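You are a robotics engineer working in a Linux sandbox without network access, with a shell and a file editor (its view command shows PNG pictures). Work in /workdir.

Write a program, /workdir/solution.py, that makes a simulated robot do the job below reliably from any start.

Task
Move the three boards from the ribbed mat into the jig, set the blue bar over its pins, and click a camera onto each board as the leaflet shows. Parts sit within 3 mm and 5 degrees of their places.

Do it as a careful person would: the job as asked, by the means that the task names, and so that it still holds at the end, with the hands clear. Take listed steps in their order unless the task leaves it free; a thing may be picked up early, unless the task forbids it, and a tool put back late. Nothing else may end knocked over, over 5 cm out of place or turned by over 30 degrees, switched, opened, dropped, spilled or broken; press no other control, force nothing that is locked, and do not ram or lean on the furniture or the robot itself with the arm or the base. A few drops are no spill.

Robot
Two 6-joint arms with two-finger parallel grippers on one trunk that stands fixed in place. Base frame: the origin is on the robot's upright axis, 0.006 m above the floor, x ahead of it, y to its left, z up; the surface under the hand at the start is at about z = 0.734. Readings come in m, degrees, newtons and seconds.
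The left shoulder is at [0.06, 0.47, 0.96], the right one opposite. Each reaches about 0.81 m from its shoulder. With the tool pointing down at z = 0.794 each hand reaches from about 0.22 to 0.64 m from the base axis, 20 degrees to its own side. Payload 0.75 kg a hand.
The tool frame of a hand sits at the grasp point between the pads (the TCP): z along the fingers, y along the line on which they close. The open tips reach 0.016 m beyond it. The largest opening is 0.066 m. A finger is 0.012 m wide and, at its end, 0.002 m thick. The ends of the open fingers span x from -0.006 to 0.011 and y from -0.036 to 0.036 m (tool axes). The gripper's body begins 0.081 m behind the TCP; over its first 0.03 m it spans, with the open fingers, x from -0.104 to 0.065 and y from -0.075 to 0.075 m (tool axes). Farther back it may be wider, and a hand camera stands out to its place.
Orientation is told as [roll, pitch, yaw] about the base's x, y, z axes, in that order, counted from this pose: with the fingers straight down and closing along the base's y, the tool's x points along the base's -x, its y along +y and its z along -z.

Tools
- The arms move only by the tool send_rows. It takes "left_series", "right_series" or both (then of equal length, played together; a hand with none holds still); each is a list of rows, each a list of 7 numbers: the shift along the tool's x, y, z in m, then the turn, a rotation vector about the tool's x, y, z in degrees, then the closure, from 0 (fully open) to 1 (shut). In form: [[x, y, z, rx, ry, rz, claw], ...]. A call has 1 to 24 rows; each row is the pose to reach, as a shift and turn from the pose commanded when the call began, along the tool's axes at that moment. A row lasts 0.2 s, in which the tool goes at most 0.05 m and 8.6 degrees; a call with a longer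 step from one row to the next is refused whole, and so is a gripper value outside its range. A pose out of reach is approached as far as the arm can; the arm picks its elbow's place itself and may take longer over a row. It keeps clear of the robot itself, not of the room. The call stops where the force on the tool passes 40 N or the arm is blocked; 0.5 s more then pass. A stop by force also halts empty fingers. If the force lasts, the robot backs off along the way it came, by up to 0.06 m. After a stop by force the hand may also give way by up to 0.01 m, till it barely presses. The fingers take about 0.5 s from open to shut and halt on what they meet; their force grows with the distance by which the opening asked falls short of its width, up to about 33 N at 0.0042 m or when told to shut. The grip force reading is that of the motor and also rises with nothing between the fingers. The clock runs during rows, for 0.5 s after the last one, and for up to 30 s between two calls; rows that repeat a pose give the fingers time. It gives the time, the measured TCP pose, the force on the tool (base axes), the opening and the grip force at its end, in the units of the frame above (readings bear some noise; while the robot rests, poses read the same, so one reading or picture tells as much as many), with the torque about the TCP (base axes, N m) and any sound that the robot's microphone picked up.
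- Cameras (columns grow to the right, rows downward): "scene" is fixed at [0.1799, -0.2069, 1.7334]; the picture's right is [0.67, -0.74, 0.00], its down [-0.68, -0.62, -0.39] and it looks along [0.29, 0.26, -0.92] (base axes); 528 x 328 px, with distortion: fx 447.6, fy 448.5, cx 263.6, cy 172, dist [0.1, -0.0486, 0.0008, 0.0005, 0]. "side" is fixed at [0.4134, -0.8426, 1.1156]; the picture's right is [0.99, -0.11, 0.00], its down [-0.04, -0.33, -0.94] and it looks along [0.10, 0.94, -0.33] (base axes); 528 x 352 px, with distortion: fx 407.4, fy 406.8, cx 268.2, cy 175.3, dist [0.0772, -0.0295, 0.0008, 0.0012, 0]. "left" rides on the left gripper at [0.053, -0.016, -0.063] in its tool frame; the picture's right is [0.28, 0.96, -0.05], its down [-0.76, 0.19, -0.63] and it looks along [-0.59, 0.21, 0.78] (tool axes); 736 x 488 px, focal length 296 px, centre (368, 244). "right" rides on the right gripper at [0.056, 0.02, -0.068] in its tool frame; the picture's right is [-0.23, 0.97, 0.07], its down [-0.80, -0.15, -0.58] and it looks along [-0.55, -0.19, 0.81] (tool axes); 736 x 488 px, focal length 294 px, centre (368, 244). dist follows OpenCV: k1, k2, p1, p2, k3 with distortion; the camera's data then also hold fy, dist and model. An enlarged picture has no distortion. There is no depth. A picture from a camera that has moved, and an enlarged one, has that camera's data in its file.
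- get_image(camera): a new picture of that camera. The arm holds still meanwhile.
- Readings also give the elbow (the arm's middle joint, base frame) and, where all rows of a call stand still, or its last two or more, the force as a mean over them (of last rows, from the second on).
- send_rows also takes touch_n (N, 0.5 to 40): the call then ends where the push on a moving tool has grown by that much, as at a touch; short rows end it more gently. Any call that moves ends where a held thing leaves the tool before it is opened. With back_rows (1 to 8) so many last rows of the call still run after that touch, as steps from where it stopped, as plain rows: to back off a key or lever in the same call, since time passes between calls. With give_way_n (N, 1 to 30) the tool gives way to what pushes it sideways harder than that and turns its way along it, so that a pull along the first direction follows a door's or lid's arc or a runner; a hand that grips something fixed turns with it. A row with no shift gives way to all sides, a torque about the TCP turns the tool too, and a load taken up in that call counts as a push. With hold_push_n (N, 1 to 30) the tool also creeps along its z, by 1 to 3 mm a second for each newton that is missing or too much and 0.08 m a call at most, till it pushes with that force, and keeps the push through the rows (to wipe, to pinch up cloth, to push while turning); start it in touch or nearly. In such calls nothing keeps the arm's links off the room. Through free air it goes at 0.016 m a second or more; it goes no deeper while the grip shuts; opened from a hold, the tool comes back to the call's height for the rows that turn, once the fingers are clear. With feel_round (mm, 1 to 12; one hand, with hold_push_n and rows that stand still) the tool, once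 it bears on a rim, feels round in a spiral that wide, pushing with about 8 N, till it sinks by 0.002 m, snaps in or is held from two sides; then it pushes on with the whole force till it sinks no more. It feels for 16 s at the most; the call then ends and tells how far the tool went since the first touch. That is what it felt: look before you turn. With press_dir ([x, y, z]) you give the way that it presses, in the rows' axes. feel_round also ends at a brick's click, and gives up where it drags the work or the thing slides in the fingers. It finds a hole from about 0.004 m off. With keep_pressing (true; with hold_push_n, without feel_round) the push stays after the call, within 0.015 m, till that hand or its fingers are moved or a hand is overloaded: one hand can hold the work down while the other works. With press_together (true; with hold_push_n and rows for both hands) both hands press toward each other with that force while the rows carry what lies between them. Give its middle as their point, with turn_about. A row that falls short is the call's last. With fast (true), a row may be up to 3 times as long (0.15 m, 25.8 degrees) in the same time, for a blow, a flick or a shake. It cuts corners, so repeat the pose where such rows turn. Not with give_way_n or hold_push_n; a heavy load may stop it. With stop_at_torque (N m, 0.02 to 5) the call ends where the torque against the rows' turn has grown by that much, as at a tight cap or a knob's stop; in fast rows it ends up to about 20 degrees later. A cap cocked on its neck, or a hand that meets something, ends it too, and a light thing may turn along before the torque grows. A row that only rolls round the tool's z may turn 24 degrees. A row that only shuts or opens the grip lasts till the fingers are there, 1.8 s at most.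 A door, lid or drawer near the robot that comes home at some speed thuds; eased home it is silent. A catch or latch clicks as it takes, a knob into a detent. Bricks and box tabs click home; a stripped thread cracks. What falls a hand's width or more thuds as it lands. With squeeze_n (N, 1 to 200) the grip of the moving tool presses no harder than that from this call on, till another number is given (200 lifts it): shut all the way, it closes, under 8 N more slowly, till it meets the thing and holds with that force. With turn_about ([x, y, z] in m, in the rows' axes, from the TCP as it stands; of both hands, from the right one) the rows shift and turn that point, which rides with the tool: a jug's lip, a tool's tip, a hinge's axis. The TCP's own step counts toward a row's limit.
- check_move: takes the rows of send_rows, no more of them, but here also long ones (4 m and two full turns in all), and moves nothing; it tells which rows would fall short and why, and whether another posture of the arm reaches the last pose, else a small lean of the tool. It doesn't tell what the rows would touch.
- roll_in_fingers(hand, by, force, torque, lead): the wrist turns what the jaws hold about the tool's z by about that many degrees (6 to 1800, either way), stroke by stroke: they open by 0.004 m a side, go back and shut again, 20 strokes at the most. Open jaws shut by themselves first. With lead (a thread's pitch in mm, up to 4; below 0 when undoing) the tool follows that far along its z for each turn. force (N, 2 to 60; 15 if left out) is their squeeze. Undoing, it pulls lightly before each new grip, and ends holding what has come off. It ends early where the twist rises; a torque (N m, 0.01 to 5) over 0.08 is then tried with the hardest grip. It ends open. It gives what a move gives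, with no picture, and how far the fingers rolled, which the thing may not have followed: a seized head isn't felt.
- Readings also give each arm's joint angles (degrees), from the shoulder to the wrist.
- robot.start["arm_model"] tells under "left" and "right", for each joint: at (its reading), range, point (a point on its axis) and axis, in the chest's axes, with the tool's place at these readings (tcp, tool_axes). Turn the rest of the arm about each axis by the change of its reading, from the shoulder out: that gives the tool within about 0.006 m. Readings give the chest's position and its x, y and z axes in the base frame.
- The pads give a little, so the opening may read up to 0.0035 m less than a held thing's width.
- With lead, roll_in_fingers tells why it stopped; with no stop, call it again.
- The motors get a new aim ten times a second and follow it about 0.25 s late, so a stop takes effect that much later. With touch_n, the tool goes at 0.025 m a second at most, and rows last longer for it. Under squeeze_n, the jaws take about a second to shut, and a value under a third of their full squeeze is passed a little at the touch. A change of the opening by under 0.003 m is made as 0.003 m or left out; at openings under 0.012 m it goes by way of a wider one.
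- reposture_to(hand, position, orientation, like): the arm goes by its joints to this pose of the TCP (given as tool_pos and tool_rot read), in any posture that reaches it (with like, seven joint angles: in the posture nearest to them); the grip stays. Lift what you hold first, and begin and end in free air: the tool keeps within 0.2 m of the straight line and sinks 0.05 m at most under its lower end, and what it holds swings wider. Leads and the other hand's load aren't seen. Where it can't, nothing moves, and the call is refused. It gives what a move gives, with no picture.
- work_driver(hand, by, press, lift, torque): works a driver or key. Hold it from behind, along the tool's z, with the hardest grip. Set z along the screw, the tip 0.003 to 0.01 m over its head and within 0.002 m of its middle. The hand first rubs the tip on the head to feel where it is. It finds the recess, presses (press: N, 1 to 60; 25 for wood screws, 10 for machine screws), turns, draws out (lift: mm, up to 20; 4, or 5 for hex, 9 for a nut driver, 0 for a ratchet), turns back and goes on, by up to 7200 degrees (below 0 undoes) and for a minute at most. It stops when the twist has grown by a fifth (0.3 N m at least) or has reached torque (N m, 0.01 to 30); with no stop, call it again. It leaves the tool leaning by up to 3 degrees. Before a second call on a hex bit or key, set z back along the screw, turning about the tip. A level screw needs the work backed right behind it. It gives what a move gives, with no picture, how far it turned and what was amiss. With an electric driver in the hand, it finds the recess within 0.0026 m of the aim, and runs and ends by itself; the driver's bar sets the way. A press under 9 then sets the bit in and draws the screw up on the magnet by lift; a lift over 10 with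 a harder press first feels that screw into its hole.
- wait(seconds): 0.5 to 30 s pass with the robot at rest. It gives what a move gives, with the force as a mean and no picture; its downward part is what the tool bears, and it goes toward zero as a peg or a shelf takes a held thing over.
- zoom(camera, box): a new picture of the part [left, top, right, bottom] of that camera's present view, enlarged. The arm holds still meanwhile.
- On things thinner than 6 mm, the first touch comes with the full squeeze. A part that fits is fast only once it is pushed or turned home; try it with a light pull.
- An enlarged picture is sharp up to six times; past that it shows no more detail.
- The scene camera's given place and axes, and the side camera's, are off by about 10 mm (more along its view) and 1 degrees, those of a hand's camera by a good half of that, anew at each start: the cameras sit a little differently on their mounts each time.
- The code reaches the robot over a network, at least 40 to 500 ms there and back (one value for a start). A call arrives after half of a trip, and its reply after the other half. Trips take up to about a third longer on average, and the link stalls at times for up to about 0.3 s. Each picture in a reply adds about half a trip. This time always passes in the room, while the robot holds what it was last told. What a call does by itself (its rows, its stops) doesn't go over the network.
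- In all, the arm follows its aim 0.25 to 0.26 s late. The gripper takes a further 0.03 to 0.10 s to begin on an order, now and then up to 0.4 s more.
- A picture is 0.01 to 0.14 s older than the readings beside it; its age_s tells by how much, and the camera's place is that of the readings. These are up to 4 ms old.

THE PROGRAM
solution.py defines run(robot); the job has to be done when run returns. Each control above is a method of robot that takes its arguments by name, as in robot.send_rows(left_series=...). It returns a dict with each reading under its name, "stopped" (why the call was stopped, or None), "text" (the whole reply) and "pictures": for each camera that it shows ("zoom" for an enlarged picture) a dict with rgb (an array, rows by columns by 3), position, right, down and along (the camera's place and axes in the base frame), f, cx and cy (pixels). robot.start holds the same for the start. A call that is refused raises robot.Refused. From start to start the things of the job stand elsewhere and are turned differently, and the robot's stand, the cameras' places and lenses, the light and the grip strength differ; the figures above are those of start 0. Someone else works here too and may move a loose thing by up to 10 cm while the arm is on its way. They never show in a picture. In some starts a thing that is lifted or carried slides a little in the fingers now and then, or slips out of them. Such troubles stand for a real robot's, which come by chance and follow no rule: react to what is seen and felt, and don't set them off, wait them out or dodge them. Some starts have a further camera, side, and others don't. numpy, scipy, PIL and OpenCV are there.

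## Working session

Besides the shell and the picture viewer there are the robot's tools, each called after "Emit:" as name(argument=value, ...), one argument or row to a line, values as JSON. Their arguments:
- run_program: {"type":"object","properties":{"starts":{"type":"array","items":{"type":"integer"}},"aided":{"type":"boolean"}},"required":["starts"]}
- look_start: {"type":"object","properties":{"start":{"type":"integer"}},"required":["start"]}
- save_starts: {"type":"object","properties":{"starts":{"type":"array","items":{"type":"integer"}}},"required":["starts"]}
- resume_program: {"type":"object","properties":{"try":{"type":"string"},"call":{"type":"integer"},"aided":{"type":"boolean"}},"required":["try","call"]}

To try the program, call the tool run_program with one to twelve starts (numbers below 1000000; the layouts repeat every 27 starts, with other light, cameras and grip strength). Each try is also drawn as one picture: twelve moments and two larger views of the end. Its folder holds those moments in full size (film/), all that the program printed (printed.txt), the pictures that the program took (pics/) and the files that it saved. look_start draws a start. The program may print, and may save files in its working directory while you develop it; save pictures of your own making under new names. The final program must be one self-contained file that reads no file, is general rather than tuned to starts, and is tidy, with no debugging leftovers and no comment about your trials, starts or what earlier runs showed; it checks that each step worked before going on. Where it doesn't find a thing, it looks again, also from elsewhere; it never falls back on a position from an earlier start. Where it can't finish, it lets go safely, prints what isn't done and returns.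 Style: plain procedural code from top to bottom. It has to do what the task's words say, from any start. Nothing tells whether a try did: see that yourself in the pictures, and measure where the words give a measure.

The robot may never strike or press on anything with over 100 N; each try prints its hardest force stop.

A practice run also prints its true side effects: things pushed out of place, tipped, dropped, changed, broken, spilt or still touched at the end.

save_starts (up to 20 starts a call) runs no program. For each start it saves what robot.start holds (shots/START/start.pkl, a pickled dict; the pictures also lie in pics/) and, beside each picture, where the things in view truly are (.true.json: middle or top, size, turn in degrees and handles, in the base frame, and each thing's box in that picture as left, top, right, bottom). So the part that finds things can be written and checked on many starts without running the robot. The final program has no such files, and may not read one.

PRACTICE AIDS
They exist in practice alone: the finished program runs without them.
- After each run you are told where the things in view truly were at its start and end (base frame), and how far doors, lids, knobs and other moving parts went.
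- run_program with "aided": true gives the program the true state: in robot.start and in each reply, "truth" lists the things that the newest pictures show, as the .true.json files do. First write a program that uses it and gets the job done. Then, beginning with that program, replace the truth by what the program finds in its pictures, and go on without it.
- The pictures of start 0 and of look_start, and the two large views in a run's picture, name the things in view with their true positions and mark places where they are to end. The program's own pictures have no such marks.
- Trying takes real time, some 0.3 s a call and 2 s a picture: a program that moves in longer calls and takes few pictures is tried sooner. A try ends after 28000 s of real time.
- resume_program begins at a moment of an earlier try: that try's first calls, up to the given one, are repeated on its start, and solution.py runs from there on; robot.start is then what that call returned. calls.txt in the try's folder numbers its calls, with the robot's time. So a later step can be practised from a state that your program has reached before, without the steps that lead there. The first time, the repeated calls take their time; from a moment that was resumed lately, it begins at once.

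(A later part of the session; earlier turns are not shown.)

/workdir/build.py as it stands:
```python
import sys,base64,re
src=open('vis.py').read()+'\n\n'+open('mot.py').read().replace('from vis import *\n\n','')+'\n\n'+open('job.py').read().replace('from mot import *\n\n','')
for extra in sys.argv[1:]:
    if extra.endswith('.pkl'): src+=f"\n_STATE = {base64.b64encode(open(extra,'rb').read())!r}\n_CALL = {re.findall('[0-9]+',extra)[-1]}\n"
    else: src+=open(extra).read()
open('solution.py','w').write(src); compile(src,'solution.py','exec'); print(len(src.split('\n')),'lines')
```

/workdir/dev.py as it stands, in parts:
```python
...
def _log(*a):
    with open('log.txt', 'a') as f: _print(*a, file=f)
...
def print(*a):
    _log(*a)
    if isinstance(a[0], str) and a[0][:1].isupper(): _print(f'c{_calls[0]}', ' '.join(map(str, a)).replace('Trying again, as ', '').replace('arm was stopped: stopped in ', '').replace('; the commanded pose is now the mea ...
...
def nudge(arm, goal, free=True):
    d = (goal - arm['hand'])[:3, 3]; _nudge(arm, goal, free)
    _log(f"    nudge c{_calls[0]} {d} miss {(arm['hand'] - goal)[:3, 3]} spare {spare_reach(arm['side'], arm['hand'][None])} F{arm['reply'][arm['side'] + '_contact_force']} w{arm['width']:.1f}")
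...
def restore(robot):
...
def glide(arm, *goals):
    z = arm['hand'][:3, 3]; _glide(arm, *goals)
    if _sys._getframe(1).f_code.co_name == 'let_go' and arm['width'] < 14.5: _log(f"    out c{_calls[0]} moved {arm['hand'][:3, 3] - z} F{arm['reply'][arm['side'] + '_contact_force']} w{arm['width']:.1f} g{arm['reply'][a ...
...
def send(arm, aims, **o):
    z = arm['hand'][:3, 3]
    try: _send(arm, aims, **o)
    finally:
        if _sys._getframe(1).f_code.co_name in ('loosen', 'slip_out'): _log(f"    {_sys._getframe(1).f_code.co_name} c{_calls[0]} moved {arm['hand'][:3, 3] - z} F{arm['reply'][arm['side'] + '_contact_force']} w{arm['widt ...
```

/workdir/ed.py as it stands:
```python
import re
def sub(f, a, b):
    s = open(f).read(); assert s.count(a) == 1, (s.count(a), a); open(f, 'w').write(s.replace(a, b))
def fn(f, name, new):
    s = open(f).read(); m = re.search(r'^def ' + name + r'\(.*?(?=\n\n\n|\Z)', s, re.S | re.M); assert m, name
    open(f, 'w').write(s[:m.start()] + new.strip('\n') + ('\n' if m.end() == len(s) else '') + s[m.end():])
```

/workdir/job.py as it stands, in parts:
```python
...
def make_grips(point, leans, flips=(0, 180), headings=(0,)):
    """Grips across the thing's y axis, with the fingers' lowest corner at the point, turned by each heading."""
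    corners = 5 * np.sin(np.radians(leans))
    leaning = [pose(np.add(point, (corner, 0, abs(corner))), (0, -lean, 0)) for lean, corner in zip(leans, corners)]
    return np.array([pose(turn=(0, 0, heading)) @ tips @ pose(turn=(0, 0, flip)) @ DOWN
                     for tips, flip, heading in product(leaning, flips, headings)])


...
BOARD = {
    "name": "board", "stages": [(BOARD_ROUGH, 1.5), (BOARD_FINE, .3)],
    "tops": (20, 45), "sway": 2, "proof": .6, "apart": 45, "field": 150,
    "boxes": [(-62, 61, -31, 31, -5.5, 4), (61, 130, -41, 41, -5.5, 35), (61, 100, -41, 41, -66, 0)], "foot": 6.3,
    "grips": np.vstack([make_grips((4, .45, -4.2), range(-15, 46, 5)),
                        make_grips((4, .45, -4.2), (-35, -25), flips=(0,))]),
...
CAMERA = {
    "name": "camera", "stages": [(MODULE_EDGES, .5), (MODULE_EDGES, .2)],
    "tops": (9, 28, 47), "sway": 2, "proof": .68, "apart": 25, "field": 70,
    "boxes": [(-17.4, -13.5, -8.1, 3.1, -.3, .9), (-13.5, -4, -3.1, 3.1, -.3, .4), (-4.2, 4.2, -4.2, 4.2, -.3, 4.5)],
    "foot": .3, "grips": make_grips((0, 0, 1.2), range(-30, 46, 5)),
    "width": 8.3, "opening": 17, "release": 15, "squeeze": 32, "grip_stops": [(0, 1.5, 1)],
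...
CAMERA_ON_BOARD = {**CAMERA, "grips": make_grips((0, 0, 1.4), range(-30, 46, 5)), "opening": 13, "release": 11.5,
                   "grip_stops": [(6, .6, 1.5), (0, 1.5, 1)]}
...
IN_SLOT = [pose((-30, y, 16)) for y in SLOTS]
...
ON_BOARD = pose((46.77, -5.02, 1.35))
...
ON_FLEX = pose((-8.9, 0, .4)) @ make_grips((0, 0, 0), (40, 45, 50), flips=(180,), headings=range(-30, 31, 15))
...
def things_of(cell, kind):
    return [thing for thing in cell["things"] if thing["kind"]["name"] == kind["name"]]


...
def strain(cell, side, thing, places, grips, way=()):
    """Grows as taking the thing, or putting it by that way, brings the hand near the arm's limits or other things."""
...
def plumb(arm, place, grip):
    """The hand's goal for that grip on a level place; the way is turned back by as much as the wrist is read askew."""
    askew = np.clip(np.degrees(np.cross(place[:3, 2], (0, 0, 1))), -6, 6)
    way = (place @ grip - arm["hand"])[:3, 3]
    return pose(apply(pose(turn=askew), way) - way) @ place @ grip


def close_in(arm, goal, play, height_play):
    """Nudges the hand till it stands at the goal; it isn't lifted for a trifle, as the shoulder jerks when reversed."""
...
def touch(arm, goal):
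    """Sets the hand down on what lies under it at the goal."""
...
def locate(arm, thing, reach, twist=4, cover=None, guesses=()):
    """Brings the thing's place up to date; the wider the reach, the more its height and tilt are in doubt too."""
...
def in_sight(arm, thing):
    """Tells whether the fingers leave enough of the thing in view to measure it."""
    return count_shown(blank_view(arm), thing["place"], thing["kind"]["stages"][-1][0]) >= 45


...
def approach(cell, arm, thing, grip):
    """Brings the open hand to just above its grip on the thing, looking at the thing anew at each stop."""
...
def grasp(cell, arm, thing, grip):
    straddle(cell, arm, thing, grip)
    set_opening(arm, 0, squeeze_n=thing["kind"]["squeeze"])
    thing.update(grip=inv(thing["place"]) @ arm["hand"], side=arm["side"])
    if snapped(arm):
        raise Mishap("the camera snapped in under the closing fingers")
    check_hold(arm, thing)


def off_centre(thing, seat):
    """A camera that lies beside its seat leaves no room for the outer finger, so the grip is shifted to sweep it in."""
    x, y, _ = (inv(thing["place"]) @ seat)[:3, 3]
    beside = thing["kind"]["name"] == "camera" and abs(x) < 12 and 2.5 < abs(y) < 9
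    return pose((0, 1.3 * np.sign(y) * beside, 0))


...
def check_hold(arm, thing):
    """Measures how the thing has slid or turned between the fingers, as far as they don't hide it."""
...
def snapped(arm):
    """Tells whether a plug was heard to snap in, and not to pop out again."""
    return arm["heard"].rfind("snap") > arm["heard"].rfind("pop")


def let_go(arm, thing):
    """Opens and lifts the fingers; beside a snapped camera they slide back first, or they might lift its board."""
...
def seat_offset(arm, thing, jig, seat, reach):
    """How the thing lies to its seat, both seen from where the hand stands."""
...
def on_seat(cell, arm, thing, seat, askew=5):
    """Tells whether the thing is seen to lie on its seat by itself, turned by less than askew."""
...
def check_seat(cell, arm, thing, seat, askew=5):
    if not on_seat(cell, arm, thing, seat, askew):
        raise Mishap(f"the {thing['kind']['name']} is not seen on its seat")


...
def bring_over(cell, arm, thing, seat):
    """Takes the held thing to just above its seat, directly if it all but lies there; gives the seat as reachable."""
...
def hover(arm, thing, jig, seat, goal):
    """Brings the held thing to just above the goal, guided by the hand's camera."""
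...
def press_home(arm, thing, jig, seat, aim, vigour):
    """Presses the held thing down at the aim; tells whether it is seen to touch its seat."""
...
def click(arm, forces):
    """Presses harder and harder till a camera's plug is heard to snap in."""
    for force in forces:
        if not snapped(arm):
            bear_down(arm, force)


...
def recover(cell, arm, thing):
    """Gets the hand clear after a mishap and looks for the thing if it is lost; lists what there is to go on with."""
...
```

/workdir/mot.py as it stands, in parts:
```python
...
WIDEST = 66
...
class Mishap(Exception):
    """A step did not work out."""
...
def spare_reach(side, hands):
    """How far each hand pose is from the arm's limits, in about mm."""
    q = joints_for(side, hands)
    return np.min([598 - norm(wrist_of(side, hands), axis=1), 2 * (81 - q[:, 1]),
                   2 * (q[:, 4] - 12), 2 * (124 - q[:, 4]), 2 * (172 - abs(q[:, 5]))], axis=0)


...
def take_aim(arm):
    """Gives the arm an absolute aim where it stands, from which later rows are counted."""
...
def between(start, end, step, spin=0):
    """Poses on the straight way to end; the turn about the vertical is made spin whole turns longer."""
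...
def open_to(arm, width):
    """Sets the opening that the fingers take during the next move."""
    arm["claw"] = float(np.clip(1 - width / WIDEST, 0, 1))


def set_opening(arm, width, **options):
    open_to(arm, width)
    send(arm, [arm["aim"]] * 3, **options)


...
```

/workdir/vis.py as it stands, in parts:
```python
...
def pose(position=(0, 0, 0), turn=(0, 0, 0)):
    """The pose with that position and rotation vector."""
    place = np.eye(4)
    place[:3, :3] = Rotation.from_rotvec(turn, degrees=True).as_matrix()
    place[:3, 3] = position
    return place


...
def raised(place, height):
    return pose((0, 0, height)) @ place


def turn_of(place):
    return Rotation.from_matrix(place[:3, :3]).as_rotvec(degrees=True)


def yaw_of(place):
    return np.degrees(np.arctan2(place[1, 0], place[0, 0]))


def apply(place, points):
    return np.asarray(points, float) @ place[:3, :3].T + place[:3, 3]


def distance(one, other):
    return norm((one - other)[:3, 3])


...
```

```bash
cd /workdir && grep -E "^(plan|Trying|check|tilt|pat|hover)|!!|loosen" runs/110_start213/log.txt | cut -c1-120; grep -B1 loosen runs/110_start213/log.txt | grep nudge
```

```text
plan camera [377.2 -91.  735.4] cost 21.8 left lean 36 flip 
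tilt [ -3.9  -7.6 -13. ] gripforce 31.3 corner [-1.4 -0.  -0.2]
hover camera [-0.6 -1.3  6.9] [ -4.9  -8.2 -13. ]
    loosen c365 moved [-0.4  0.4 -1.1] F[2.8, -2.9, -0.4] w11.2 g0.1
check camera [-0.5 -1.3  1.4] [ -0.   -0.4 -14. ]
check camera [-0.4 -1.4  1.5] [ -0.2  -0.5 -14.1]
pat -16.3 13.899999999999999
pat -5.5 13.700000000000001
pat 0.3 14.4
check camera [-0.2 -0.3  1.2] [-0.1  0.2 -0. ]
Trying again, as no tamp
plan camera [609.8   0.2 765.8] cost 28.7 right lean 45 flip ('spot', [390.0, -75.0, 741.0], -30)
    loosen c450 moved [0.2 0.5 0.3] F[-1.7, -2.4, -0.5] w11.2 g0.2
plan camera [391.2 -73.2 731.3] cost 17.4 left lean 40 flip 
tilt [ -6.9  -7.3 -13. ] gripforce 30.8 corner [-1.1  0.1 -0.1]
hover camera [ 0.  -1.4  7.6] [ -7.5  -8.2 -12.9]
    loosen c491 moved [-0.1 -0.2 -0.1] F[-0.1, 0.4, 0.7] w11.2 g0.2
check camera [ 0.2 -1.7  1.3] [  0.1  -0.3 -16.4]
check camera [ 0.2 -1.7  1.3] [ -0.1  -0.3 -16.5]
pat -12.8 14.3
pat 1.9 13.5
check camera [0.1 2.3 1.3] [-0.2  0.1 18. ]
Trying again, as the hand did not get to its goal
plan camera [610.3   3.1 765.1] cost 26.0 right lean 45 flip ('spot', [420.0, -75.0, 741.0], -30)
    loosen c581 moved [ 0.1  0.8 -0.5] F[0.8, 1.1, -1.2] w11.2 g0.0
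plan camera [419.6 -71.9 732.3] cost 17.3 left lean 40 flip 
tilt [ -3.4  -3.6 -13. ] gripforce 30.8 corner [-0.3  0.   1.6]
hover camera [ 0.6 -0.7  5.6] [ -3.2  -4.8 -13.5]
    loosen c628 moved [ 0.5 -1.3  0.7] F[3.0, -1.8, -0.9] w11.2 g0.0
check camera [-0.1 -0.9  1. ] [ 0.1  0.1 -9.9]
check camera [-0.1 -1.   0.6] [ -0.1  -0.1 -10. ]
pat -11.3 14.3
pat -13.8 13.700000000000001
pat 9.9 14.1
pat -7.0 12.7
pat 8.0 13.899999999999999
pat 5.8 13.899999999999999
pat -3.8 14.4
pat 14.1 14.3
pat 5.4 14.3
pat -11.4 13.700000000000001
pat 6.0 14.4
pat -5.5 13.899999999999999
check camera [0.2 0.  1.4] [ 0.2 -0.1 -5.1]
check camera [ 0.2 -0.2  1.3] [-0.  -0.4 -7.1]
pat 16.3 13.5
pat 12.4 14.3
pat -7.0 14.3
pat -15.5 13.700000000000001
pat -7.9 14.4
pat -5.6 14.1
pat -17.4 13.899999999999999
pat -16.9 14.1
pat -16.7 14.1
pat -16.5 13.700000000000001
pat -14.6 13.700000000000001
pat -14.7 14.3
check camera [ 2.4  3.3 -0.1] [  0.    0.1 -14.7]
Trying again, as the camera is not seen on its seat
plan camera [612.6   3.2 763.9] cost 24.3 left lean 45 flip 
tilt [ -3.    0.3 -13. ] gripforce 30.9 corner [-0.1  0.1  3.1]
hover camera [ 0.1 -0.4  7.2] [ -2.8  -0.5 -12.6]
    loosen c863 moved [-0.7 -0.2 -0.5] F[-0.6, -0.7, -0.1] w11.0 g0.1
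check camera [-0.3 -0.9  1.1] [  0.1   0.4 -10. ]
check camera [-0.3 -1.   0.9] [ -0.2  -0.3 -10. ]
pat -14.9 14.4
pat -6.9 13.700000000000001
pat 4.4 13.700000000000001
pat -2.8 14.3
pat -12.8 14.1
Trying again, as the camera was not seen where it was expected
plan camera [605.    5.3 768.5] cost 24.6 right lean 40 flip ('spot', [380.0, 135.0, 741.0], 70)
    loosen c950 moved [ 1.1 -0.3  0.2] F[-0.2, -1.4, -0.5] w11.2 g0.1
plan camera [383.  135.5 734.3] cost 16.8 left lean 40 flip 
tilt [ -3.4  -3.6 -13. ] gripforce 31.4 corner [ 0.2 -0.  -0.1]
hover camera [ 0.6 -1.6  5.4] [ -3.9  -3.8 -13.2]
    loosen c997 moved [-0.7 -0.8  0.2] F[1.6, -0.7, -0.8] w11.2 g0.0
check camera [ 0.2 -1.   1.3] [ 0.1 -0.3 -6.6]
check camera [ 0.2 -1.   1.1] [-0.  -0.4 -6.6]
pat -2.8 13.899999999999999
pat 0.5 13.700000000000001
check camera [0.1 0.3 1.4] [ 0.1 -0.1  0.5]
Trying again, as no tamp
    nudge c363 [ 0.8 -0.3 -2.6] miss [ 0.7 -0.6  1.6] spare [7.1] F[-0.1, -1.1, 2.5] w7.2
    nudge c448 [ 0.2  0.1 -5. ] miss [-0.1  0.2  4.5] spare [25.8] F[-2.7, -6.0, 8.5] w7.2
    nudge c489 [ 0.2  0.5 -3.9] miss [ 0.3 -0.5  1.9] spare [6.7] F[-0.8, 2.0, 3.2] w7.2
    nudge c579 [ 0.7  0.4 -5. ] miss [-0.   0.7  4.8] spare [22.2] F[-3.5, -8.4, 11.8] w7.2
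    nudge c626 [ 0.2  0.5 -4.1] miss [-0.3 -1.   2. ] spare [4.8] F[-1.3, 0.7, 1.1] w7.2
    nudge c861 [ 0.2 -0.  -2.5] miss [-0.5  0.   0.2] spare [5.8] F[-2.9, 1.9, 1.5] w7.0
    nudge c948 [-0.6  0.3 -5. ] miss [2.1 1.1 4.9] spare [-2.3] F[-1.8, -1.7, 2.9] w7.2
    nudge c995 [-0.1  0.2 -2.7] miss [-0.3 -0.5  0.1] spare [6.9] F[-3.8, 3.2, 2.1] w7.2
```

```bash
cd /workdir; cp job.py job_110.py; cat keep/*/log.txt | awk '/ tamp cpu/{p=1} p&&/heard: snap/{getline; print substr($0,1,90); p=0}' | head -20
cat > x_twist.py <<'E'


def _run(robot):
    cell = restore(robot)
    camera = next(t for t in cell["things"] if "grip" in t); arm = cell["arms"][camera["side"]]; jig = cell["jig"]
    board = next(b for b in things_of(cell, BOARD) if distance(b["seat"], IN_SLOT[0]) < 9)
    seat = board["seat"] @ ON_BOARD
    camera["kind"] = CAMERA_ON_BOARD; camera.pop("grip"); open_to(arm, WIDEST); take_aim(arm)
    locate(arm, jig, 32); check_seat(cell, arm, camera, seat, 20)
    for twist in (6, -10, 10, -6):
        grip = ON_FLEX[np.argmin(strain(cell, arm["side"], camera, camera["place"], ON_FLEX))]
        approach(cell, arm, camera, raised(grip, 4))
        set_opening(arm, 0)
        touch(arm, plumb(arm, camera["place"], grip))
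        at = apply(camera["place"], (-8.9, 0, 0)); h = arm["hand"]
        _log("in sight", in_sight(arm, camera), arm["reply"]["left_contact_force"])
        send(arm, between(arm["aim"], pose(at, (0, 0, twist)) @ pose(-at) @ arm["aim"], .2))
        _log("twist", twist, (arm["hand"] - h)[:3, 3], turn_of(arm["hand"] @ inv(h)), arm["reply"]["left_contact_force"])
        glide(arm, raised(arm["hand"], 30))
        check_seat(cell, arm, camera, seat, 30)
        if snapped(arm): break
E
python build.py dev.py keep/105_start213/state367.pkl x_twist.py
```

```text
    press c554 15 moved [-0.2  0.2 -0.6] F[1.5, 0.3, 17.0] q[59.7 68.5] w0.0
    press c637 15 moved [ 0.4  0.2 -0.9] F[0.8, -0.2, 17.2] q[57.2 73.6] w0.0
    press c450 15 moved [-0.4 -0.4 -0.9] F[0.0, 0.4, 18.2] q[74.2 39.3] w0.0
    press c478 5 moved [ 0.1 -0.3 -1.4] F[0.6, -1.0, 7.3] q[66.6 53.2] w0.0
    press c487 5 moved [ 0.3 -0.2 -0.5] F[1.1, -1.4, 8.4] q[66.4 53.2] w0.0
    press c367 10 moved [-0.3 -0.3 -0.8] F[0.2, -1.5, 12.7] q[63.  59.6] w0.0
    press c403 10 moved [-0.   0.7 -1.2] F[-1.5, 2.9, 13.7] q[68.9 46.5] w0.0
    press c836 5 moved [ 0.1 -0.2 -1.6] F[0.9, 1.4, 6.7] q[73.4 43.1] w0.0
    press c601 10 moved [-0.5 -0.2 -0.8] F[0.8, -0.7, 11.7] q[73.2 41. ] w0.0
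    press c435 10 moved [-0.1 -0.  -1.1] F[0.3, 1.3, 13.5] q[57.8 72.7] w0.0
    press c423 5 moved [-0.2  1.3 -1.9] F[-1.4, 2.1, 10.7] q[69.2 46.7] w0.0
    press c498 10 moved [ 0.6 -0.1 -0.9] F[2.0, 2.0, 13.8] q[74.7 37.7] w0.0
1729 lines
```

Emit:
resume_program(
  try="105_start213",
  call=367,
)

```text
start 213: the program ran to its end; ended at 1001 s after 107 calls; force stops 0; side effects: none; picture: runs/111_start213/film.png
truly, at the start (base frame, m): terminal board middle [0.527, 0.359, 0.752], turned 95.0 degrees; terminal board middle [0.563, 0.25, 0.752], turned 99.0 degrees; terminal board middle [0.544, 0.154, 0.752], turned -71.0 degrees; hold-down bar middle [0.38, -0.06, 0.741], turned -93.0 degrees; scanner camera module middle [0.461, -0.276, 0.75], turned -137.0 degrees; scanner camera module middle [0.422, -0.308, 0.75], turned -141.0 degrees; scanner camera module middle [0.495, -0.311, 0.75], turned 38.0 degrees; scanner camera module middle [0.456, -0.347, 0.75], turned -153.0 degrees; second receipt printer middle [0.468, 0.236, 0.757], turned to -12.9 degrees (shut 0.0, open 40.0); module rest middle [0.459, -0.31, 0.74], turned -138.0 degrees; first receipt printer middle [0.431, 0.351, 0.757], turned to -12.9 degrees (shut 0.0, open 40.0); third receipt printer middle [0.633, 0.184, 0.764], turned to 0.0 degrees (shut 0.0, open 40.0); ribbed foam mat middle [0.584, 0.256, 0.739], turned -86.0 degrees
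truly, at the end (base frame, m): terminal board middle [0.569, -0.08, 0.756], turned -86.0 degrees; terminal board middle [0.575, -0.172, 0.756], turned -86.0 degrees; terminal board middle [0.561, 0.012, 0.756], turned -85.0 degrees; hold-down bar middle [0.52, -0.083, 0.766], turned -85.0 degrees; scanner camera module middle [0.461, -0.276, 0.75], turned -137.0 degrees; scanner camera module middle [0.422, -0.308, 0.75], turned -141.0 degrees; scanner camera module middle [0.495, -0.311, 0.75], turned 38.0 degrees; scanner camera module middle [0.6, 0.008, 0.762], turned -117.0 degrees; third receipt printer middle [0.654, 0.025, 0.768], turned to -0.0 degrees (shut 0.0, open 40.0); first receipt printer middle [0.663, -0.075, 0.768], turned to -0.0 degrees (shut 0.0, open 40.0); second receipt printer middle [0.67, -0.166, 0.768], turned to -0.0 degrees (shut 0.0, open 40.0); ribbed foam mat middle [0.586, 0.256, 0.739], turned -86.0 degrees; camera leaflet middle [0.831, -0.102, 0.865], turned -84.0 degrees; carton of card readers middle [0.812, 0.242, 0.815], turned -53.0 degrees; carton of shield cans middle [0.81, 0.245, 0.76], turned -48.0 degrees; module rest middle [0.459, -0.31, 0.74], turned -138.0 degrees
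truly, parts that move: second receipt printer turns from 0 (shut) to 40 (open) degrees: -12.9 at the start, -12.9 to -0 on the way, -0 at the end; first receipt printer turns from 0 (shut) to 40 (open) degrees: -12.9 at the start, -12.9 to -0 on the way, -0 at the end; third receipt printer turns from 0 (shut) to 40 (open) degrees: 0 at the start, 0 to 0 on the way, -0 at the end
ile "solution.py", line 1727, in _run
    check_seat(cell, arm, camera, seat, 30)
    ~~~~~~~~~~^^^^^^^^^^^^^^^^^^^^^^^^^^^^^
  File "solution.py", line 1238, in check_seat
    raise Mishap(f"the {thing['kind']['name']} is not seen on its seat")
<run_path>.Mishap: the camera is not seen on its seat

real 170 cpu 8
```

```bash
cd /workdir && grep -E "^(plan|Trying|check|tilt|twist|in sight)|!!|loosen" $(ls -d runs/* | tail -1)/log.txt | cut -c1-120
```

```text
check camera [-0.2 -0.4  0.9] [-0.2  0.3 -6.4]
in sight False [-0.1, 2.1, 2.5]
twist 6 [ 0.2  3.3 -1.7] [0.2 0.  5.8] [-2.7, 3.5, 2.7]
check camera [-0.1 -0.5  1. ] [-0.   0.3 -7.2]
in sight False [0.0, -0.1, 1.2]
twist -10 [-1.1 -3.4  0.3] [-0.2 -0.  -6.2] [1.0, -0.8, 2.7]
check camera [-0.  -1.3  1.1] [  0.2   0.  -14.2]
in sight False [-4.1, 4.2, 2.5]
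twist 10 [ 3.4  2.4 -0. ] [ 0.1 -0.8  9.7] [0.5, -0.4, 0.0]
check camera [ 0.1 -1.8  1.1] [  0.2   0.2 -17. ]
in sight False [-2.0, 1.8, 2.7]
twist -6 [-1.1 -3.4 -1.3] [-0.1  0.2 -5.7] [1.1, -1.8, 1.9]
```

```bash
cd /workdir; cp job_105.py job.py; python - <<'E'
from ed import *
sub('job.py','''    thing.update(grip=inv(thing["place"]) @ arm["hand"], side=arm["side"])
    check_hold(arm, thing)
''','''    thing.update(grip=inv(thing["place"]) @ arm["hand"], side=arm["side"])
    if snapped(arm):
        raise Mishap("the camera snapped in under the closing fingers")
    check_hold(arm, thing)
''')
E
cat > x_mix.py <<'E'


def tamp(*a): pass
def _run(robot):
    global tilted_seat
    cell = restore(robot)
    camera = next(t for t in cell["things"] if "grip" in t); arm = cell["arms"][camera["side"]]; jig = cell["jig"]
    n = sum("seat" in t for t in things_of(cell, CAMERA)); sign = -1 if arm["side"] == "left" else 1
    board = next(b for b in things_of(cell, BOARD) if distance(b["seat"], IN_SLOT[n]) < 9)
    seat = board["seat"] @ ON_BOARD; camera["kind"] = CAMERA_ON_BOARD
    grip = make_grips((0, 0, 1.4), (45,), flips=(180,))[0]
    for roll, yaw in ((10, 3), (7, 8), (3, 13)) * 9:
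        def tilted_seat(cell, thing, seat): return seat @ pose(turn=(0, 0, sign * yaw)) @ pose(turn=(sign * roll, 0, 0))
        try:
            if "grip" not in camera: grasp(cell, arm, camera, off_centre(camera, jig["place"] @ seat) @ grip)
            goal = bring_over(cell, arm, camera, seat)
            hover(arm, camera, jig, seat, goal)
            hand = plumb(arm, jig["place"], pose((0, -sign * .4, 1)) @ goal @ camera["grip"])
            close_in(arm, raised(hand, 3.5), 0.6, 0.6)
            nudge(arm, hand, free=False)
            held = seat_offset(arm, camera, jig, seat, 3); spare = spare_reach(arm["side"], arm["hand"][None])
            let_go(arm, camera)
            ok = on_seat(cell, arm, camera, seat, 25)
            off = inv(jig["place"] @ seat) @ camera["place"]
            _log("RES", roll, yaw, spare, "held", held[:3, 3], turn_of(held), "->", off[:3, 3], f"{yaw_of(off):.1f}")
            if not ok: raise Mishap("off")
        except Mishap as m:
            _log("RES", roll, yaw, m)
            if snapped(arm): break
            found = recover(cell, arm, camera)
            if not found: break
            camera = found[0]
E
python build.py dev.py keep/105_start213/state392.pkl x_mix.py
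```

```text
1698 lines
```

Emit:
resume_program(
  try="105_start213",
  call=392,
)

```text
start 213: the program ran to its end; ended at 1208 s after 223 calls; force stops 0; side effects: cam module d is still touched; picture: runs/112_start213/film.png
truly, at the start (base frame, m): terminal board middle [0.527, 0.359, 0.752], turned 95.0 degrees; terminal board middle [0.563, 0.25, 0.752], turned 99.0 degrees; terminal board middle [0.544, 0.154, 0.752], turned -71.0 degrees; hold-down bar middle [0.38, -0.06, 0.741], turned -93.0 degrees; scanner camera module middle [0.461, -0.276, 0.75], turned -137.0 degrees; scanner camera module middle [0.422, -0.308, 0.75], turned -141.0 degrees; scanner camera module middle [0.495, -0.311, 0.75], turned 38.0 degrees; scanner camera module middle [0.456, -0.347, 0.75], turned -153.0 degrees; second receipt printer middle [0.468, 0.236, 0.757], turned to -12.9 degrees (shut 0.0, open 40.0); module rest middle [0.459, -0.31, 0.74], turned -138.0 degrees; first receipt printer middle [0.431, 0.351, 0.757], turned to -12.9 degrees (shut 0.0, open 40.0); third receipt printer middle [0.633, 0.184, 0.764], turned to 0.0 degrees (shut 0.0, open 40.0); ribbed foam mat middle [0.584, 0.256, 0.739], turned -86.0 degrees
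truly, at the end (base frame, m): terminal board middle [0.569, -0.08, 0.756], turned -86.0 degrees; terminal board middle [0.575, -0.172, 0.756], turned -86.0 degrees; terminal board middle [0.561, 0.012, 0.756], turned -86.0 degrees; hold-down bar middle [0.52, -0.083, 0.766], turned -85.0 degrees; scanner camera module middle [0.461, -0.276, 0.75], turned -137.0 degrees; scanner camera module middle [0.422, -0.308, 0.75], turned -141.0 degrees; scanner camera module middle [0.495, -0.311, 0.75], turned 38.0 degrees; scanner camera module middle [0.601, 0.008, 0.76], turned -101.0 degrees; third receipt printer middle [0.654, 0.025, 0.768], turned to -0.4 degrees (shut 0.0, open 40.0); first receipt printer middle [0.663, -0.075, 0.768], turned to -0.0 degrees (shut 0.0, open 40.0); second receipt printer middle [0.67, -0.166, 0.768], turned to -0.0 degrees (shut 0.0, open 40.0); ribbed foam mat middle [0.586, 0.256, 0.739], turned -86.0 degrees; camera leaflet middle [0.831, -0.102, 0.865], turned -84.0 degrees; carton of shield cans middle [0.81, 0.245, 0.76], turned -48.0 degrees; carton of card readers middle [0.812, 0.242, 0.815], turned -53.0 degrees; module rest middle [0.459, -0.31, 0.74], turned -138.0 degrees
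truly, parts that move: second receipt printer turns from 0 (shut) to 40 (open) degrees: -12.9 at the start, -12.9 to -0 on the way, -0 at the end; first receipt printer turns from 0 (shut) to 40 (open) degrees: -12.9 at the start, -12.9 to -0 on the way, -0 at the end; third receipt printer turns from 0 (shut) to 40 (open) degrees: 0 at the start, -11.5 to 0 on the way, -0.4 at the end
real 415 cpu 35
```

```bash
cd /workdir && grep -E "^RES|!!" $(ls -d runs/* | tail -1)/log.txt | sort -s -k2,2n | cut -c1-120
```

```text
RES 3 13 [10.1] held [-0.3 -1.8  2.5] [ -4.2   0.1 -13.3] -> [-0.4 -1.2  1. ] -10.1
RES 3 13 the camera snapped in under the closing fingers
RES 7 8 [5.] held [-0.5 -1.6  2. ] [-7.   0.8 -8.3] -> [-0.  -0.6  0.7] -0.0
RES 7 8 [4.8] held [0.1 1.2 2.5] [-7.  -3.3 -9.1] -> [-0.2 -1.2  0.2] -14.2
RES 10 3 [7.4] held [-0.5 -1.1  2.7] [-9.7 -0.2 -3.6] -> [-0.3 -0.1  1. ] -1.6
RES 10 3 [6.2] held [-0.2 -1.3  2.8] [-10.3  -1.3  -3.8] -> [0.  0.  0.9] 5.1
    !! 576 ['heard: snap'] None
```

```bash
cd /workdir; for f in keep/*/log.txt; do awk -v f=$f '/^tilt/{t=$0} /^press_home camera/{p=$0} / tamp cpu/{p=""} /heard: snap/{s=1} /^check camera/{if(s&&p!="")print substr(f,6,13), substr(p,19), "=>", substr($0,14); s=0; p=""}' $f; done | python -c "
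import sys,re
for l in sys.stdin:
    v=[float(x) for x in re.findall(r'-?\d+\.\d*',l[13:])]
    if abs(v[3])>2.2 or abs(v[4])>3.5: print(l.rstrip())
"; grep -B12 -A2 "heard: snap" runs/112_start213/log.txt | cut -c1-130
```

```text
089_start108/ [0.1 0.7 1.6] [ 2.1 -5.1  1.9] => [-0.   0.2 -0. ] [-0.2  0.5  2.5]
089_start108/ [ 0.1 -0.3  1.8] [ 0.7 -4.2 -0.1] => [-0.2 -0.   0.6] [-0.3 -0.4 -0. ]
089_start108/ [ 0.4 -0.4  1.1] [-0.1 -4.  -0.4] => [ 0.  -0.   0.5] [0.  0.1 0. ]
089_start134/ [0.3 0.2 2.3] [ 5.  -4.6  1.4] => [-0.1 -0.5 -0. ] [-0.   0.1  1.4]
089_start134/ [0.7 0.4 1.9] [ 0.5 -4.8 -0.1] => [-0.   0.2 -0.4] [-0.   0.6  0.4]
089_start150/ [ 0.2 -0.4  1.3] [ 4.7 -3.5  2.5] => [-0.2 -0.2  0.7] [ 0.1 -0.9  3.5]
097_start134/ [ 0.6 -0.1  1.7] [ 0.8 -4.8 -0.2] => [-0.3  1.7  1.7] [-0.4 -0.1 12.7]
098_start134/ [ 0.3 -0.4  1.4] [ 0.7 -4.3 -0.4] => [-0.  -0.2 -0.5] [-0.1  0.4 -0.2]
099_start138/ [ 0.1 -0.5  0.4] [-4.5 -2.8 -1.6] => [ 0.  -0.1 -0.2] [-0.3  0.3 -0.5]
099_start138/ [0.7 0.1 1.8] [ 2.8 -4.1  1. ] => [-0.1 -0.1  0.1] [ 0.2 -0.2  1. ]
099_start139/ [ 0.3 -0.7  0.9] [-4.6  0.6 -1. ] => [-0.  -0.1  0. ] [-0.4  0.  -0.9]
099_start139/ [0.2 0.1 0.9] [-0.8  4.2 -0.1] => [-0.1 -0.1  0.7] [-0.5 -0.6 -0.2]
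099_start162/ [0.4 0.6 2.2] [ 3.8 -4.8  0.9] => [ 0.  -0.2 -0.1] [0.  0.3 0.3]
099_start162/ [0.3 0.1 0.6] [0.1 3.9 0. ] => [ 0.   0.1 -0.1] [-0.3  0.   0.5]
099_start162/ [0.5 0.2 1.5] [ 0.4 -3.8 -0.4] => [ 0.2 -0.1  0.7] [-0.3 -0.2 -0.4]
099_start167/ [0.6 0.1 1.5] [-3.3 -4.2 -0.9] => [ 0.   0.  -0.5] [-0.3  0.4 -1.1]
099_start175/ [0.6 0.3 2.1] [ 4.7 -5.5  1.4] => [ 0.   0.2 -0.1] [-0.3  0.5  2.3]
099_start177/ [ 0.2 -0.3  2.3] [ 0.3 -5.7 -0. ] => [-0.1 -0.1  0.5] [ 0.  -0.5  0.2]
099_start186/ [1.  0.2 1.6] [ 0.2 -4.3  0.1] => [0.  0.2 0. ] [-0.1  0.4  0.2]
099_start188/ [-0.3 -0.   1.5] [ 5.1 -3.8  0.3] => [-0.  -0.   0.3] [-0.  -0.3  0.8]
099_start188/ [ 0.6 -0.   2.9] [-0.9 -6.5 -0.2] => [ 0.  -0.1 -0. ] [-0.2  0.2 -0.3]
104_start195/ [ 0.5 -0.1  1.8] [-0.3 -6.6  0.2] => [-0.1 -0.1  0.3] [-0.8  0.4 -0.2]
104_start196/ [0.6 0.2 1.6] [-0.3 -4.4  0.1] => [ 0.4 -0.3  0.7] [-0.2  0.   0.1]
104_start198/ [ 0.1 -0.3  2. ] [ 2.8 -4.4  1. ] => [-0.1  0.   0.1] [-0.3 -0.1  1.2]
104_start199/ [0.  0.2 0.9] [-0.2 -4.3  0.1] => [-0.1 -0.4  0.4] [-0.3 -0.2 -0.5]
104_start203/ [0.8 0.3 3.2] [ 2.8 -7.4  0.3] => [-0.4 -0.7  0.5] [ 0.1 -0.6 -0.2]
104_start206/ [0.3 0.1 1.2] [-1.4 -4.  -1.3] => [ 0.1  0.  -0.1] [-0.   0.4 -1.5]
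104_start209/ [ 0.6 -0.3  1.7] [-1.5 -4.5  0. ] => [ 0.1  0.1 -0.1] [0.1 0.1 0.1]
104_start209/ [0.9 0.2 2.2] [ 1.7 -9.1  0.9] => [0.  0.  0.3] [-0.5 -0.2  0.8]
104_start209/ [-0.1  0.3 -0.7] [ 0.2 -8.1  0.2] => [0.2 0.  0.3] [-0.1  0.1 -0.2]
105_start214/ [0.6 0.2 1.4] [ 0.2 -3.8  0.3] => [-0.  -0.2  0.5] [-0.2 -0.1 -0.2]
105_start215/ [0.2 0.1 1.8] [ 4.4 -4.1  0.9] => [ 0.   0.2 -0.1] [-0.1  0.7  1.3]
105_start215/ [ 0.  -0.2  1.5] [-0.  -4.4 -0.2] => [ 0.  -0.2  0.2] [-0.1 -0.2 -0.6]
105_start216/ [ 0.1 -0.2  1.9] [ 3.7 -3.3  1.1] => [0.  0.2 0.2] [-0.  -0.4  1.3]
105_start216/ [ 0.4 -0.1  1.7] [-0.  -4.4  0.1] => [-0.   0.   0.3] [-0.6 -0.1  0.3]
105_start217/ [ 0.3 -0.5  1.7] [-5.4 -3.5 -1.1] => [0.1 0.1 0.3] [-0.1 -0.3 -0.9]
105_start219/ [-1.1 -0.2  0.2] [-3.3 -4.7 -1.5] => [-0.1 -0.5 -0.3] [-0.3  0.3 -1.5]
105_start219/ [0.5 1.  1.7] [ 3.7 -5.1  1.4] => [-0.   0.4 -0.1] [0.1 0.6 1.4]
105_start229/ [ 0.2 -0.1  2.2] [ 4.4 -4.6  1. ] => [-0.1 -0.2  0.4] [-0.2 -0.1  0.7]
  #64 c561 camera approach r4 q1.00 d[ 1.5  1.4 -0.1] [ 0.1 -0.1  0.1]
    nudge c562 [-0.4  1.7 -8.8] miss [ 0.2  0.9 -0.2] spare [6.6] F[-0.3, 0.3, 0.6] w24.1
  #65 c563 camera approach r2 q1.00 d[0.2 0.9 0. ] [ 0. -0. -0.]
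    nudge c565 [ 1.2 -1.6  0.2] miss [-1.4  1.9 -3.4] spare [5.3] F[-3.7, 5.1, 2.9] w13.1
    nudge c567 [ 1.4 -1.9  3.4] miss [-0.2 -0.4 -1.4] spare [5.3] F[2.3, -2.6, -2.8] w13.1
  #66 c568 camera grasp r3 q1.00 d[0.7 0.3 0.1] [ 0.1 -0.1 -2.1]
    nudge c570 [ 0.8  0.6 -4.4] miss [0.4 0.3 0.5] spare [4.] F[-2.6, 4.4, 1.8] w12.9
  #67 c571 camera grasp r3 q1.00 d[ 0.1  0.5 -0.2] [ 0.1 -0.3  0. ]
  #68 c573 camera check_hold r(5, 1.2) q0.91 d[-0.4 -0.  -0.9] [-0.   1.6 -2.3]
  #69 c574 camera check_hold r(5, 1.2) q0.92 d[-0.1 -0.  -0.1] [ 0.1  1.1 -2.2]
  #70 c575 jig bring_over r32 q0.68 d[1.9 0.4 2.2] [-0.1 -0.4  0.1]
bring_over camera [-0.6 -2.1 -0.2] [ -1.8   2.4 -14.9]
    !! 576 ['heard: snap'] None
  #71 c577 camera check_hold r(5, 1.2) q0.91 d[ 0.2  0.  -0.3] [ 1.  -1.7 -1.8]
  #72 c578 jig bring_over r8 q0.57 d[-0.7 -1.3 -0.9] [ 0.2  1.  -0.1]
```

```bash
cd /workdir
cat > x_roll.py <<'E'


def _run(robot):
    global tilted_seat
    cell = restore(robot)
    camera = next(t for t in cell["things"] if "grip" in t); arm = cell["arms"][camera["side"]]; jig = cell["jig"]
    n = sum("seat" in t for t in things_of(cell, CAMERA)); sign = -1 if arm["side"] == "left" else 1
    board = next(b for b in things_of(cell, BOARD) if distance(b["seat"], IN_SLOT[n]) < 9)
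    seat = board["seat"] @ ON_BOARD
    roll, pitch, yaw = 14, -8, 0
    def tilted_seat(cell, thing, seat): return seat @ pose(turn=(0, 0, sign * yaw)) @ pose(turn=(sign * roll, pitch, 0))
    goal = bring_over(cell, arm, camera, seat); camera["kind"] = CAMERA_ON_BOARD
    hover(arm, camera, jig, seat, goal)
    press_home(arm, camera, jig, seat, goal, 1)
    for f in (5, 8, 13, 18, 24):
        click(arm, (f,)); seat_offset(arm, camera, jig, seat, 3)
        if snapped(arm): break
    let_go(arm, camera)
    on_seat(cell, arm, camera, seat, 25)
E
python build.py dev.py keep/105_start213/state336.pkl x_roll.py
```

```text
1685 lines
```

Emit:
resume_program(
  try="105_start213",
  call=336,
)

```text
start 213: the program ran to its end; ended at 787 s after 41 calls; force stops 0; side effects: none; picture: runs/113_start213/film.png
truly, at the start (base frame, m): terminal board middle [0.527, 0.359, 0.752], turned 95.0 degrees; terminal board middle [0.563, 0.25, 0.752], turned 99.0 degrees; terminal board middle [0.544, 0.154, 0.752], turned -71.0 degrees; hold-down bar middle [0.38, -0.06, 0.741], turned -93.0 degrees; scanner camera module middle [0.461, -0.276, 0.75], turned -137.0 degrees; scanner camera module middle [0.422, -0.308, 0.75], turned -141.0 degrees; scanner camera module middle [0.495, -0.311, 0.75], turned 38.0 degrees; scanner camera module middle [0.456, -0.347, 0.75], turned -153.0 degrees; second receipt printer middle [0.468, 0.236, 0.757], turned to -12.9 degrees (shut 0.0, open 40.0); module rest middle [0.459, -0.31, 0.74], turned -138.0 degrees; first receipt printer middle [0.431, 0.351, 0.757], turned to -12.9 degrees (shut 0.0, open 40.0); third receipt printer middle [0.633, 0.184, 0.764], turned to 0.0 degrees (shut 0.0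, open 40.0); ribbed foam mat middle [0.584, 0.256, 0.739], turned -86.0 degrees
truly, at the end (base frame, m): terminal board middle [0.569, -0.08, 0.756], turned -86.0 degrees; terminal board middle [0.575, -0.172, 0.756], turned -86.0 degrees; terminal board middle [0.562, 0.012, 0.756], turned -85.0 degrees; hold-down bar middle [0.52, -0.083, 0.766], turned -85.0 degrees; scanner camera module middle [0.461, -0.276, 0.75], turned -137.0 degrees; scanner camera module middle [0.422, -0.308, 0.75], turned -141.0 degrees; scanner camera module middle [0.495, -0.311, 0.75], turned 38.0 degrees; scanner camera module middle [0.601, 0.008, 0.761], turned -93.0 degrees; third receipt printer middle [0.655, 0.025, 0.768], turned to -0.0 degrees (shut 0.0, open 40.0); first receipt printer middle [0.663, -0.075, 0.768], turned to -0.0 degrees (shut 0.0, open 40.0); second receipt printer middle [0.67, -0.166, 0.768], turned to -0.0 degrees (shut 0.0, open 40.0); ribbed foam mat middle [0.586, 0.256, 0.739], turned -86.0 degrees; camera leaflet middle [0.831, -0.102, 0.865], turned -84.0 degrees; carton of card readers middle [0.812, 0.242, 0.815], turned -53.0 degrees; carton of shield cans middle [0.81, 0.245, 0.76], turned -48.0 degrees; module rest middle [0.459, -0.31, 0.74], turned -138.0 degrees
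truly, parts that move: second receipt printer turns from 0 (shut) to 40 (open) degrees: -12.9 at the start, -12.9 to -0 on the way, -0 at the end; first receipt printer turns from 0 (shut) to 40 (open) degrees: -12.9 at the start, -12.9 to -0 on the way, -0 at the end; third receipt printer turns from 0 (shut) to 40 (open) degrees: 0 at the start, 0 to 0 on the way, -0 at the end
real 68 cpu 8
```

```bash
cd /workdir && grep -v "^  #" $(ls -d runs/* | tail -1)/log.txt | cut -c1-120; python build.py dev.py keep/105_start231/state357.pkl x_roll.py
```

```text
bring_over camera [-40.6   8.7  75.2] [ -9.3 -11.3  -3.6]
bring_over camera [-6.4  8.3 24. ] [-13.3  -7.3  -0.2]
bring_over camera [-2.4  2.8 13.9] [-14.1  -7.8  -0. ]
tilt [-14.  -8.  -0.] gripforce 31.0 corner [-1.4 -0.  -0.1]
    nudge c349 [ 2.7 -2.5 -6.9] miss [-0.2 -0.4  1.1] spare [9.7] F[-1.0, -0.3, 1.5] w7.2
hover camera [-0.1 -0.6  8.3] [-15.4  -9.   -0.2]
    nudge c352 [ 0.1  0.5 -8.8] miss [ 1.1 -0.5  4.2] spare [8.5] F[-0.4, -0.3, 2.0] w7.2
    press c353 2 moved [-0.6  0.2 -2.4] F[0.7, 0.2, 7.3] q[76.9 37.3] w7.2
press_home camera [ 0.2 -0.3  2.5] [-16.   -8.3   0. ]
    press c356 5 moved [-0.1 -0.  -0.2] F[0.9, -0.5, 6.9] q[76.8 37.6] w7.2
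_run camera [ 0.2 -0.5  2.3] [-15.9  -7.4  -0.6]
    press c359 8 moved [-0.1 -0.2 -0.3] F[-0.3, -0.3, 13.2] q[76.8 37.8] w7.2
_run camera [ 0.1 -0.6  2. ] [-15.8  -6.3  -0.6]
    press c362 13 moved [ 0.  -0.1 -0.3] F[1.4, -1.6, 16.1] q[76.7 38.2] w7.2
_run camera [ 0.1 -0.6  1.7] [-15.4  -5.1  -1.2]
    press c365 18 moved [-0.1  0.1 -0.4] F[3.0, -3.3, 20.2] q[76.7 38.5] w7.2
_run camera [-0.  -0.7  1.5] [-15.2  -4.3  -1.6]
    press c368 24 moved [-0.  -0.2 -0.4] F[1.1, -3.1, 27.6] q[76.7 38.7] w7.2
_run camera [-0.1 -0.7  1.3] [-15.   -3.5  -2. ]
    loosen c373 moved [0.9 0.4 1. ] F[-2.3, 2.8, 0.8] w11.2 g0.0
    out c374 moved [-0.6  0.8 27.9] F[2.9, -3.8, -2.8] w11.2 g0.0
check camera [-0.2 -0.4  1.4] [-0.5 -0.3 -7.4]
1685 lines
```

Emit:
resume_program(
  try="105_start231",
  call=357,
)

```text
start 231: the program ran to its end; ended at 824 s after 41 calls; force stops 0; side effects: none; picture: runs/114_start231/film.png
truly, at the start (base frame, m): terminal board middle [0.469, 0.46, 0.768], turned 101.0 degrees; terminal board middle [0.478, 0.382, 0.768], turned 101.0 degrees; terminal board middle [0.511, 0.27, 0.768], turned 93.0 degrees; hold-down bar middle [0.341, -0.012, 0.757], turned -106.0 degrees; scanner camera module middle [0.455, -0.2, 0.766], turned 97.0 degrees; scanner camera module middle [0.455, -0.253, 0.766], turned -81.0 degrees; scanner camera module middle [0.51, -0.203, 0.766], turned 83.0 degrees; scanner camera module middle [0.505, -0.252, 0.766], turned -98.0 degrees; third receipt printer middle [0.415, 0.267, 0.773], turned to -12.9 degrees (shut 0.0, open 40.0); second receipt printer middle [0.383, 0.365, 0.773], turned to -12.9 degrees (shut 0.0, open 40.0); module rest middle [0.479, -0.226, 0.756], turned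 -95.0 degrees; first receipt printer middle [0.374, 0.443, 0.773], turned to -12.9 degrees (shut 0.0, open 40.0); ribbed foam mat middle [0.518, 0.379, 0.755], turned -83.0 degrees
truly, at the end (base frame, m): terminal board middle [0.567, 0.095, 0.772], turned -89.0 degrees; terminal board middle [0.568, 0.002, 0.772], turned -89.0 degrees; terminal board middle [0.57, -0.09, 0.772], turned -90.0 degrees; hold-down bar middle [0.521, 0.001, 0.782], turned -89.0 degrees; scanner camera module middle [0.454, -0.201, 0.766], turned 97.0 degrees; scanner camera module middle [0.609, -0.004, 0.777], turned -66.0 degrees; scanner camera module middle [0.51, -0.204, 0.766], turned 83.0 degrees; scanner camera module middle [0.607, 0.088, 0.776], turned -90.0 degrees; second receipt printer middle [0.662, 0.009, 0.784], turned to -0.0 degrees (shut 0.0, open 40.0); third receipt printer middle [0.664, -0.087, 0.784], turned to -0.0 degrees (shut 0.0, open 40.0); first receipt printer middle [0.662, 0.096, 0.784], turned to -0.0 degrees (shut 0.0, open 40.0); camera leaflet middle [0.841, 0.004, 0.881], turned -89.0 degrees; module rest middle [0.479, -0.227, 0.756], turned -95.0 degrees; ribbed foam mat middle [0.519, 0.379, 0.755], turned -82.0 degrees; carton of card readers middle [0.83, 0.337, 0.831], turned -95.0 degrees; carton of shield cans middle [0.83, 0.341, 0.776], turned -90.0 degrees
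truly, parts that move: third receipt printer turns from 0 (shut) to 40 (open) degrees: -12.9 at the start, -85 to 0.5 on the way, -0 at the end; second receipt printer turns from 0 (shut) to 40 (open) degrees: -12.9 at the start, -85 to -0 on the way, -0 at the end; first receipt printer turns from 0 (shut) to 40 (open) degrees: -12.9 at the start, -85 to 0.7 on the way, -0 at the end
real 68 cpu 8
```

```bash
cd /workdir && grep -v "^  #" $(ls -d runs/* | tail -1)/log.txt | cut -c1-120
```

```text
bring_over camera [-50.   -4.   62.3] [15.2 -6.4 -0.8]
bring_over camera [-3.7 -6.7 27.9] [13.7 -7.9 -0.3]
bring_over camera [-1.9 -4.  13.3] [14.  -8.1 -0. ]
tilt [14. -8.  0.] gripforce 32.2 corner [-0.6 -0.  -0.1]
    nudge c370 [ 1.7  4.1 -6.3] miss [-0.5 -0.2 -1. ] spare [5.2] F[-2.1, -2.2, 1.4] w7.0
hover camera [-0.5 -0.2  6. ] [15.7 -9.2  0.2]
    nudge c373 [ 0.6  0.3 -6.5] miss [1.2 1.3 4.9] spare [3.9] F[-0.9, -0.9, 4.4] w7.0
    press c374 2 moved [-0.7 -0.  -0.9] F[0.4, 0.5, 5.7] q[79.  34.3] w7.4
press_home camera [0.6 1.3 3.1] [15.4 -8.7  0.1]
    press c377 5 moved [-0.2 -0.2 -1. ] F[1.1, 0.3, 7.0] q[79.  34.6] w7.4
_run camera [0.5 1.2 2. ] [15.5 -7.7  0.6]
    press c380 8 moved [-0.2 -0.2 -0.3] F[1.8, 1.3, 9.2] q[79.1 34.7] w7.4
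_run camera [0.4 1.1 1.8] [15.3 -6.5  0.7]
    press c383 13 moved [ 0.1 -0.1 -0.1] F[-0.5, -0.5, 16.3] q[79.2 34.6] w7.4
_run camera [0.3 1.1 1.5] [15.  -5.5  0.9]
    press c386 18 moved [-0.5 -0.6  0. ] F[2.9, 3.0, 18.9] q[78.9 35.2] w7.4
_run camera [-0.4  0.7  1.2] [13.8  1.9  1.9]
    press c390 24 moved [-0.6 -0.5  0.1] F[6.5, 4.9, 20.8] q[78.6 35.9] w7.4
_run camera [-1.2  0.3  1.1] [13.5  2.   2. ]
    loosen c394 moved [-2.1  2.5  0.8] F[1.0, 1.2, -0.7] w11.2 g0.0
    out c395 moved [-0.5 -0.1 28.8] F[2.6, 3.4, -2.8] w11.2 g0.1
check camera [-0.8  2.2  1.1] [ 0.2 -0.3 23.2]
```

```bash
cd /workdir; sed -i 's/roll, pitch, yaw = 14, -8, 0/roll, pitch, yaw = 9, -8, 1/; s/(5, 8, 13, 18, 24)/(8, 13, 18)/' x_roll.py; python build.py dev.py keep/105_start213/state336.pkl x_roll.py
```

```text
1685 lines
```

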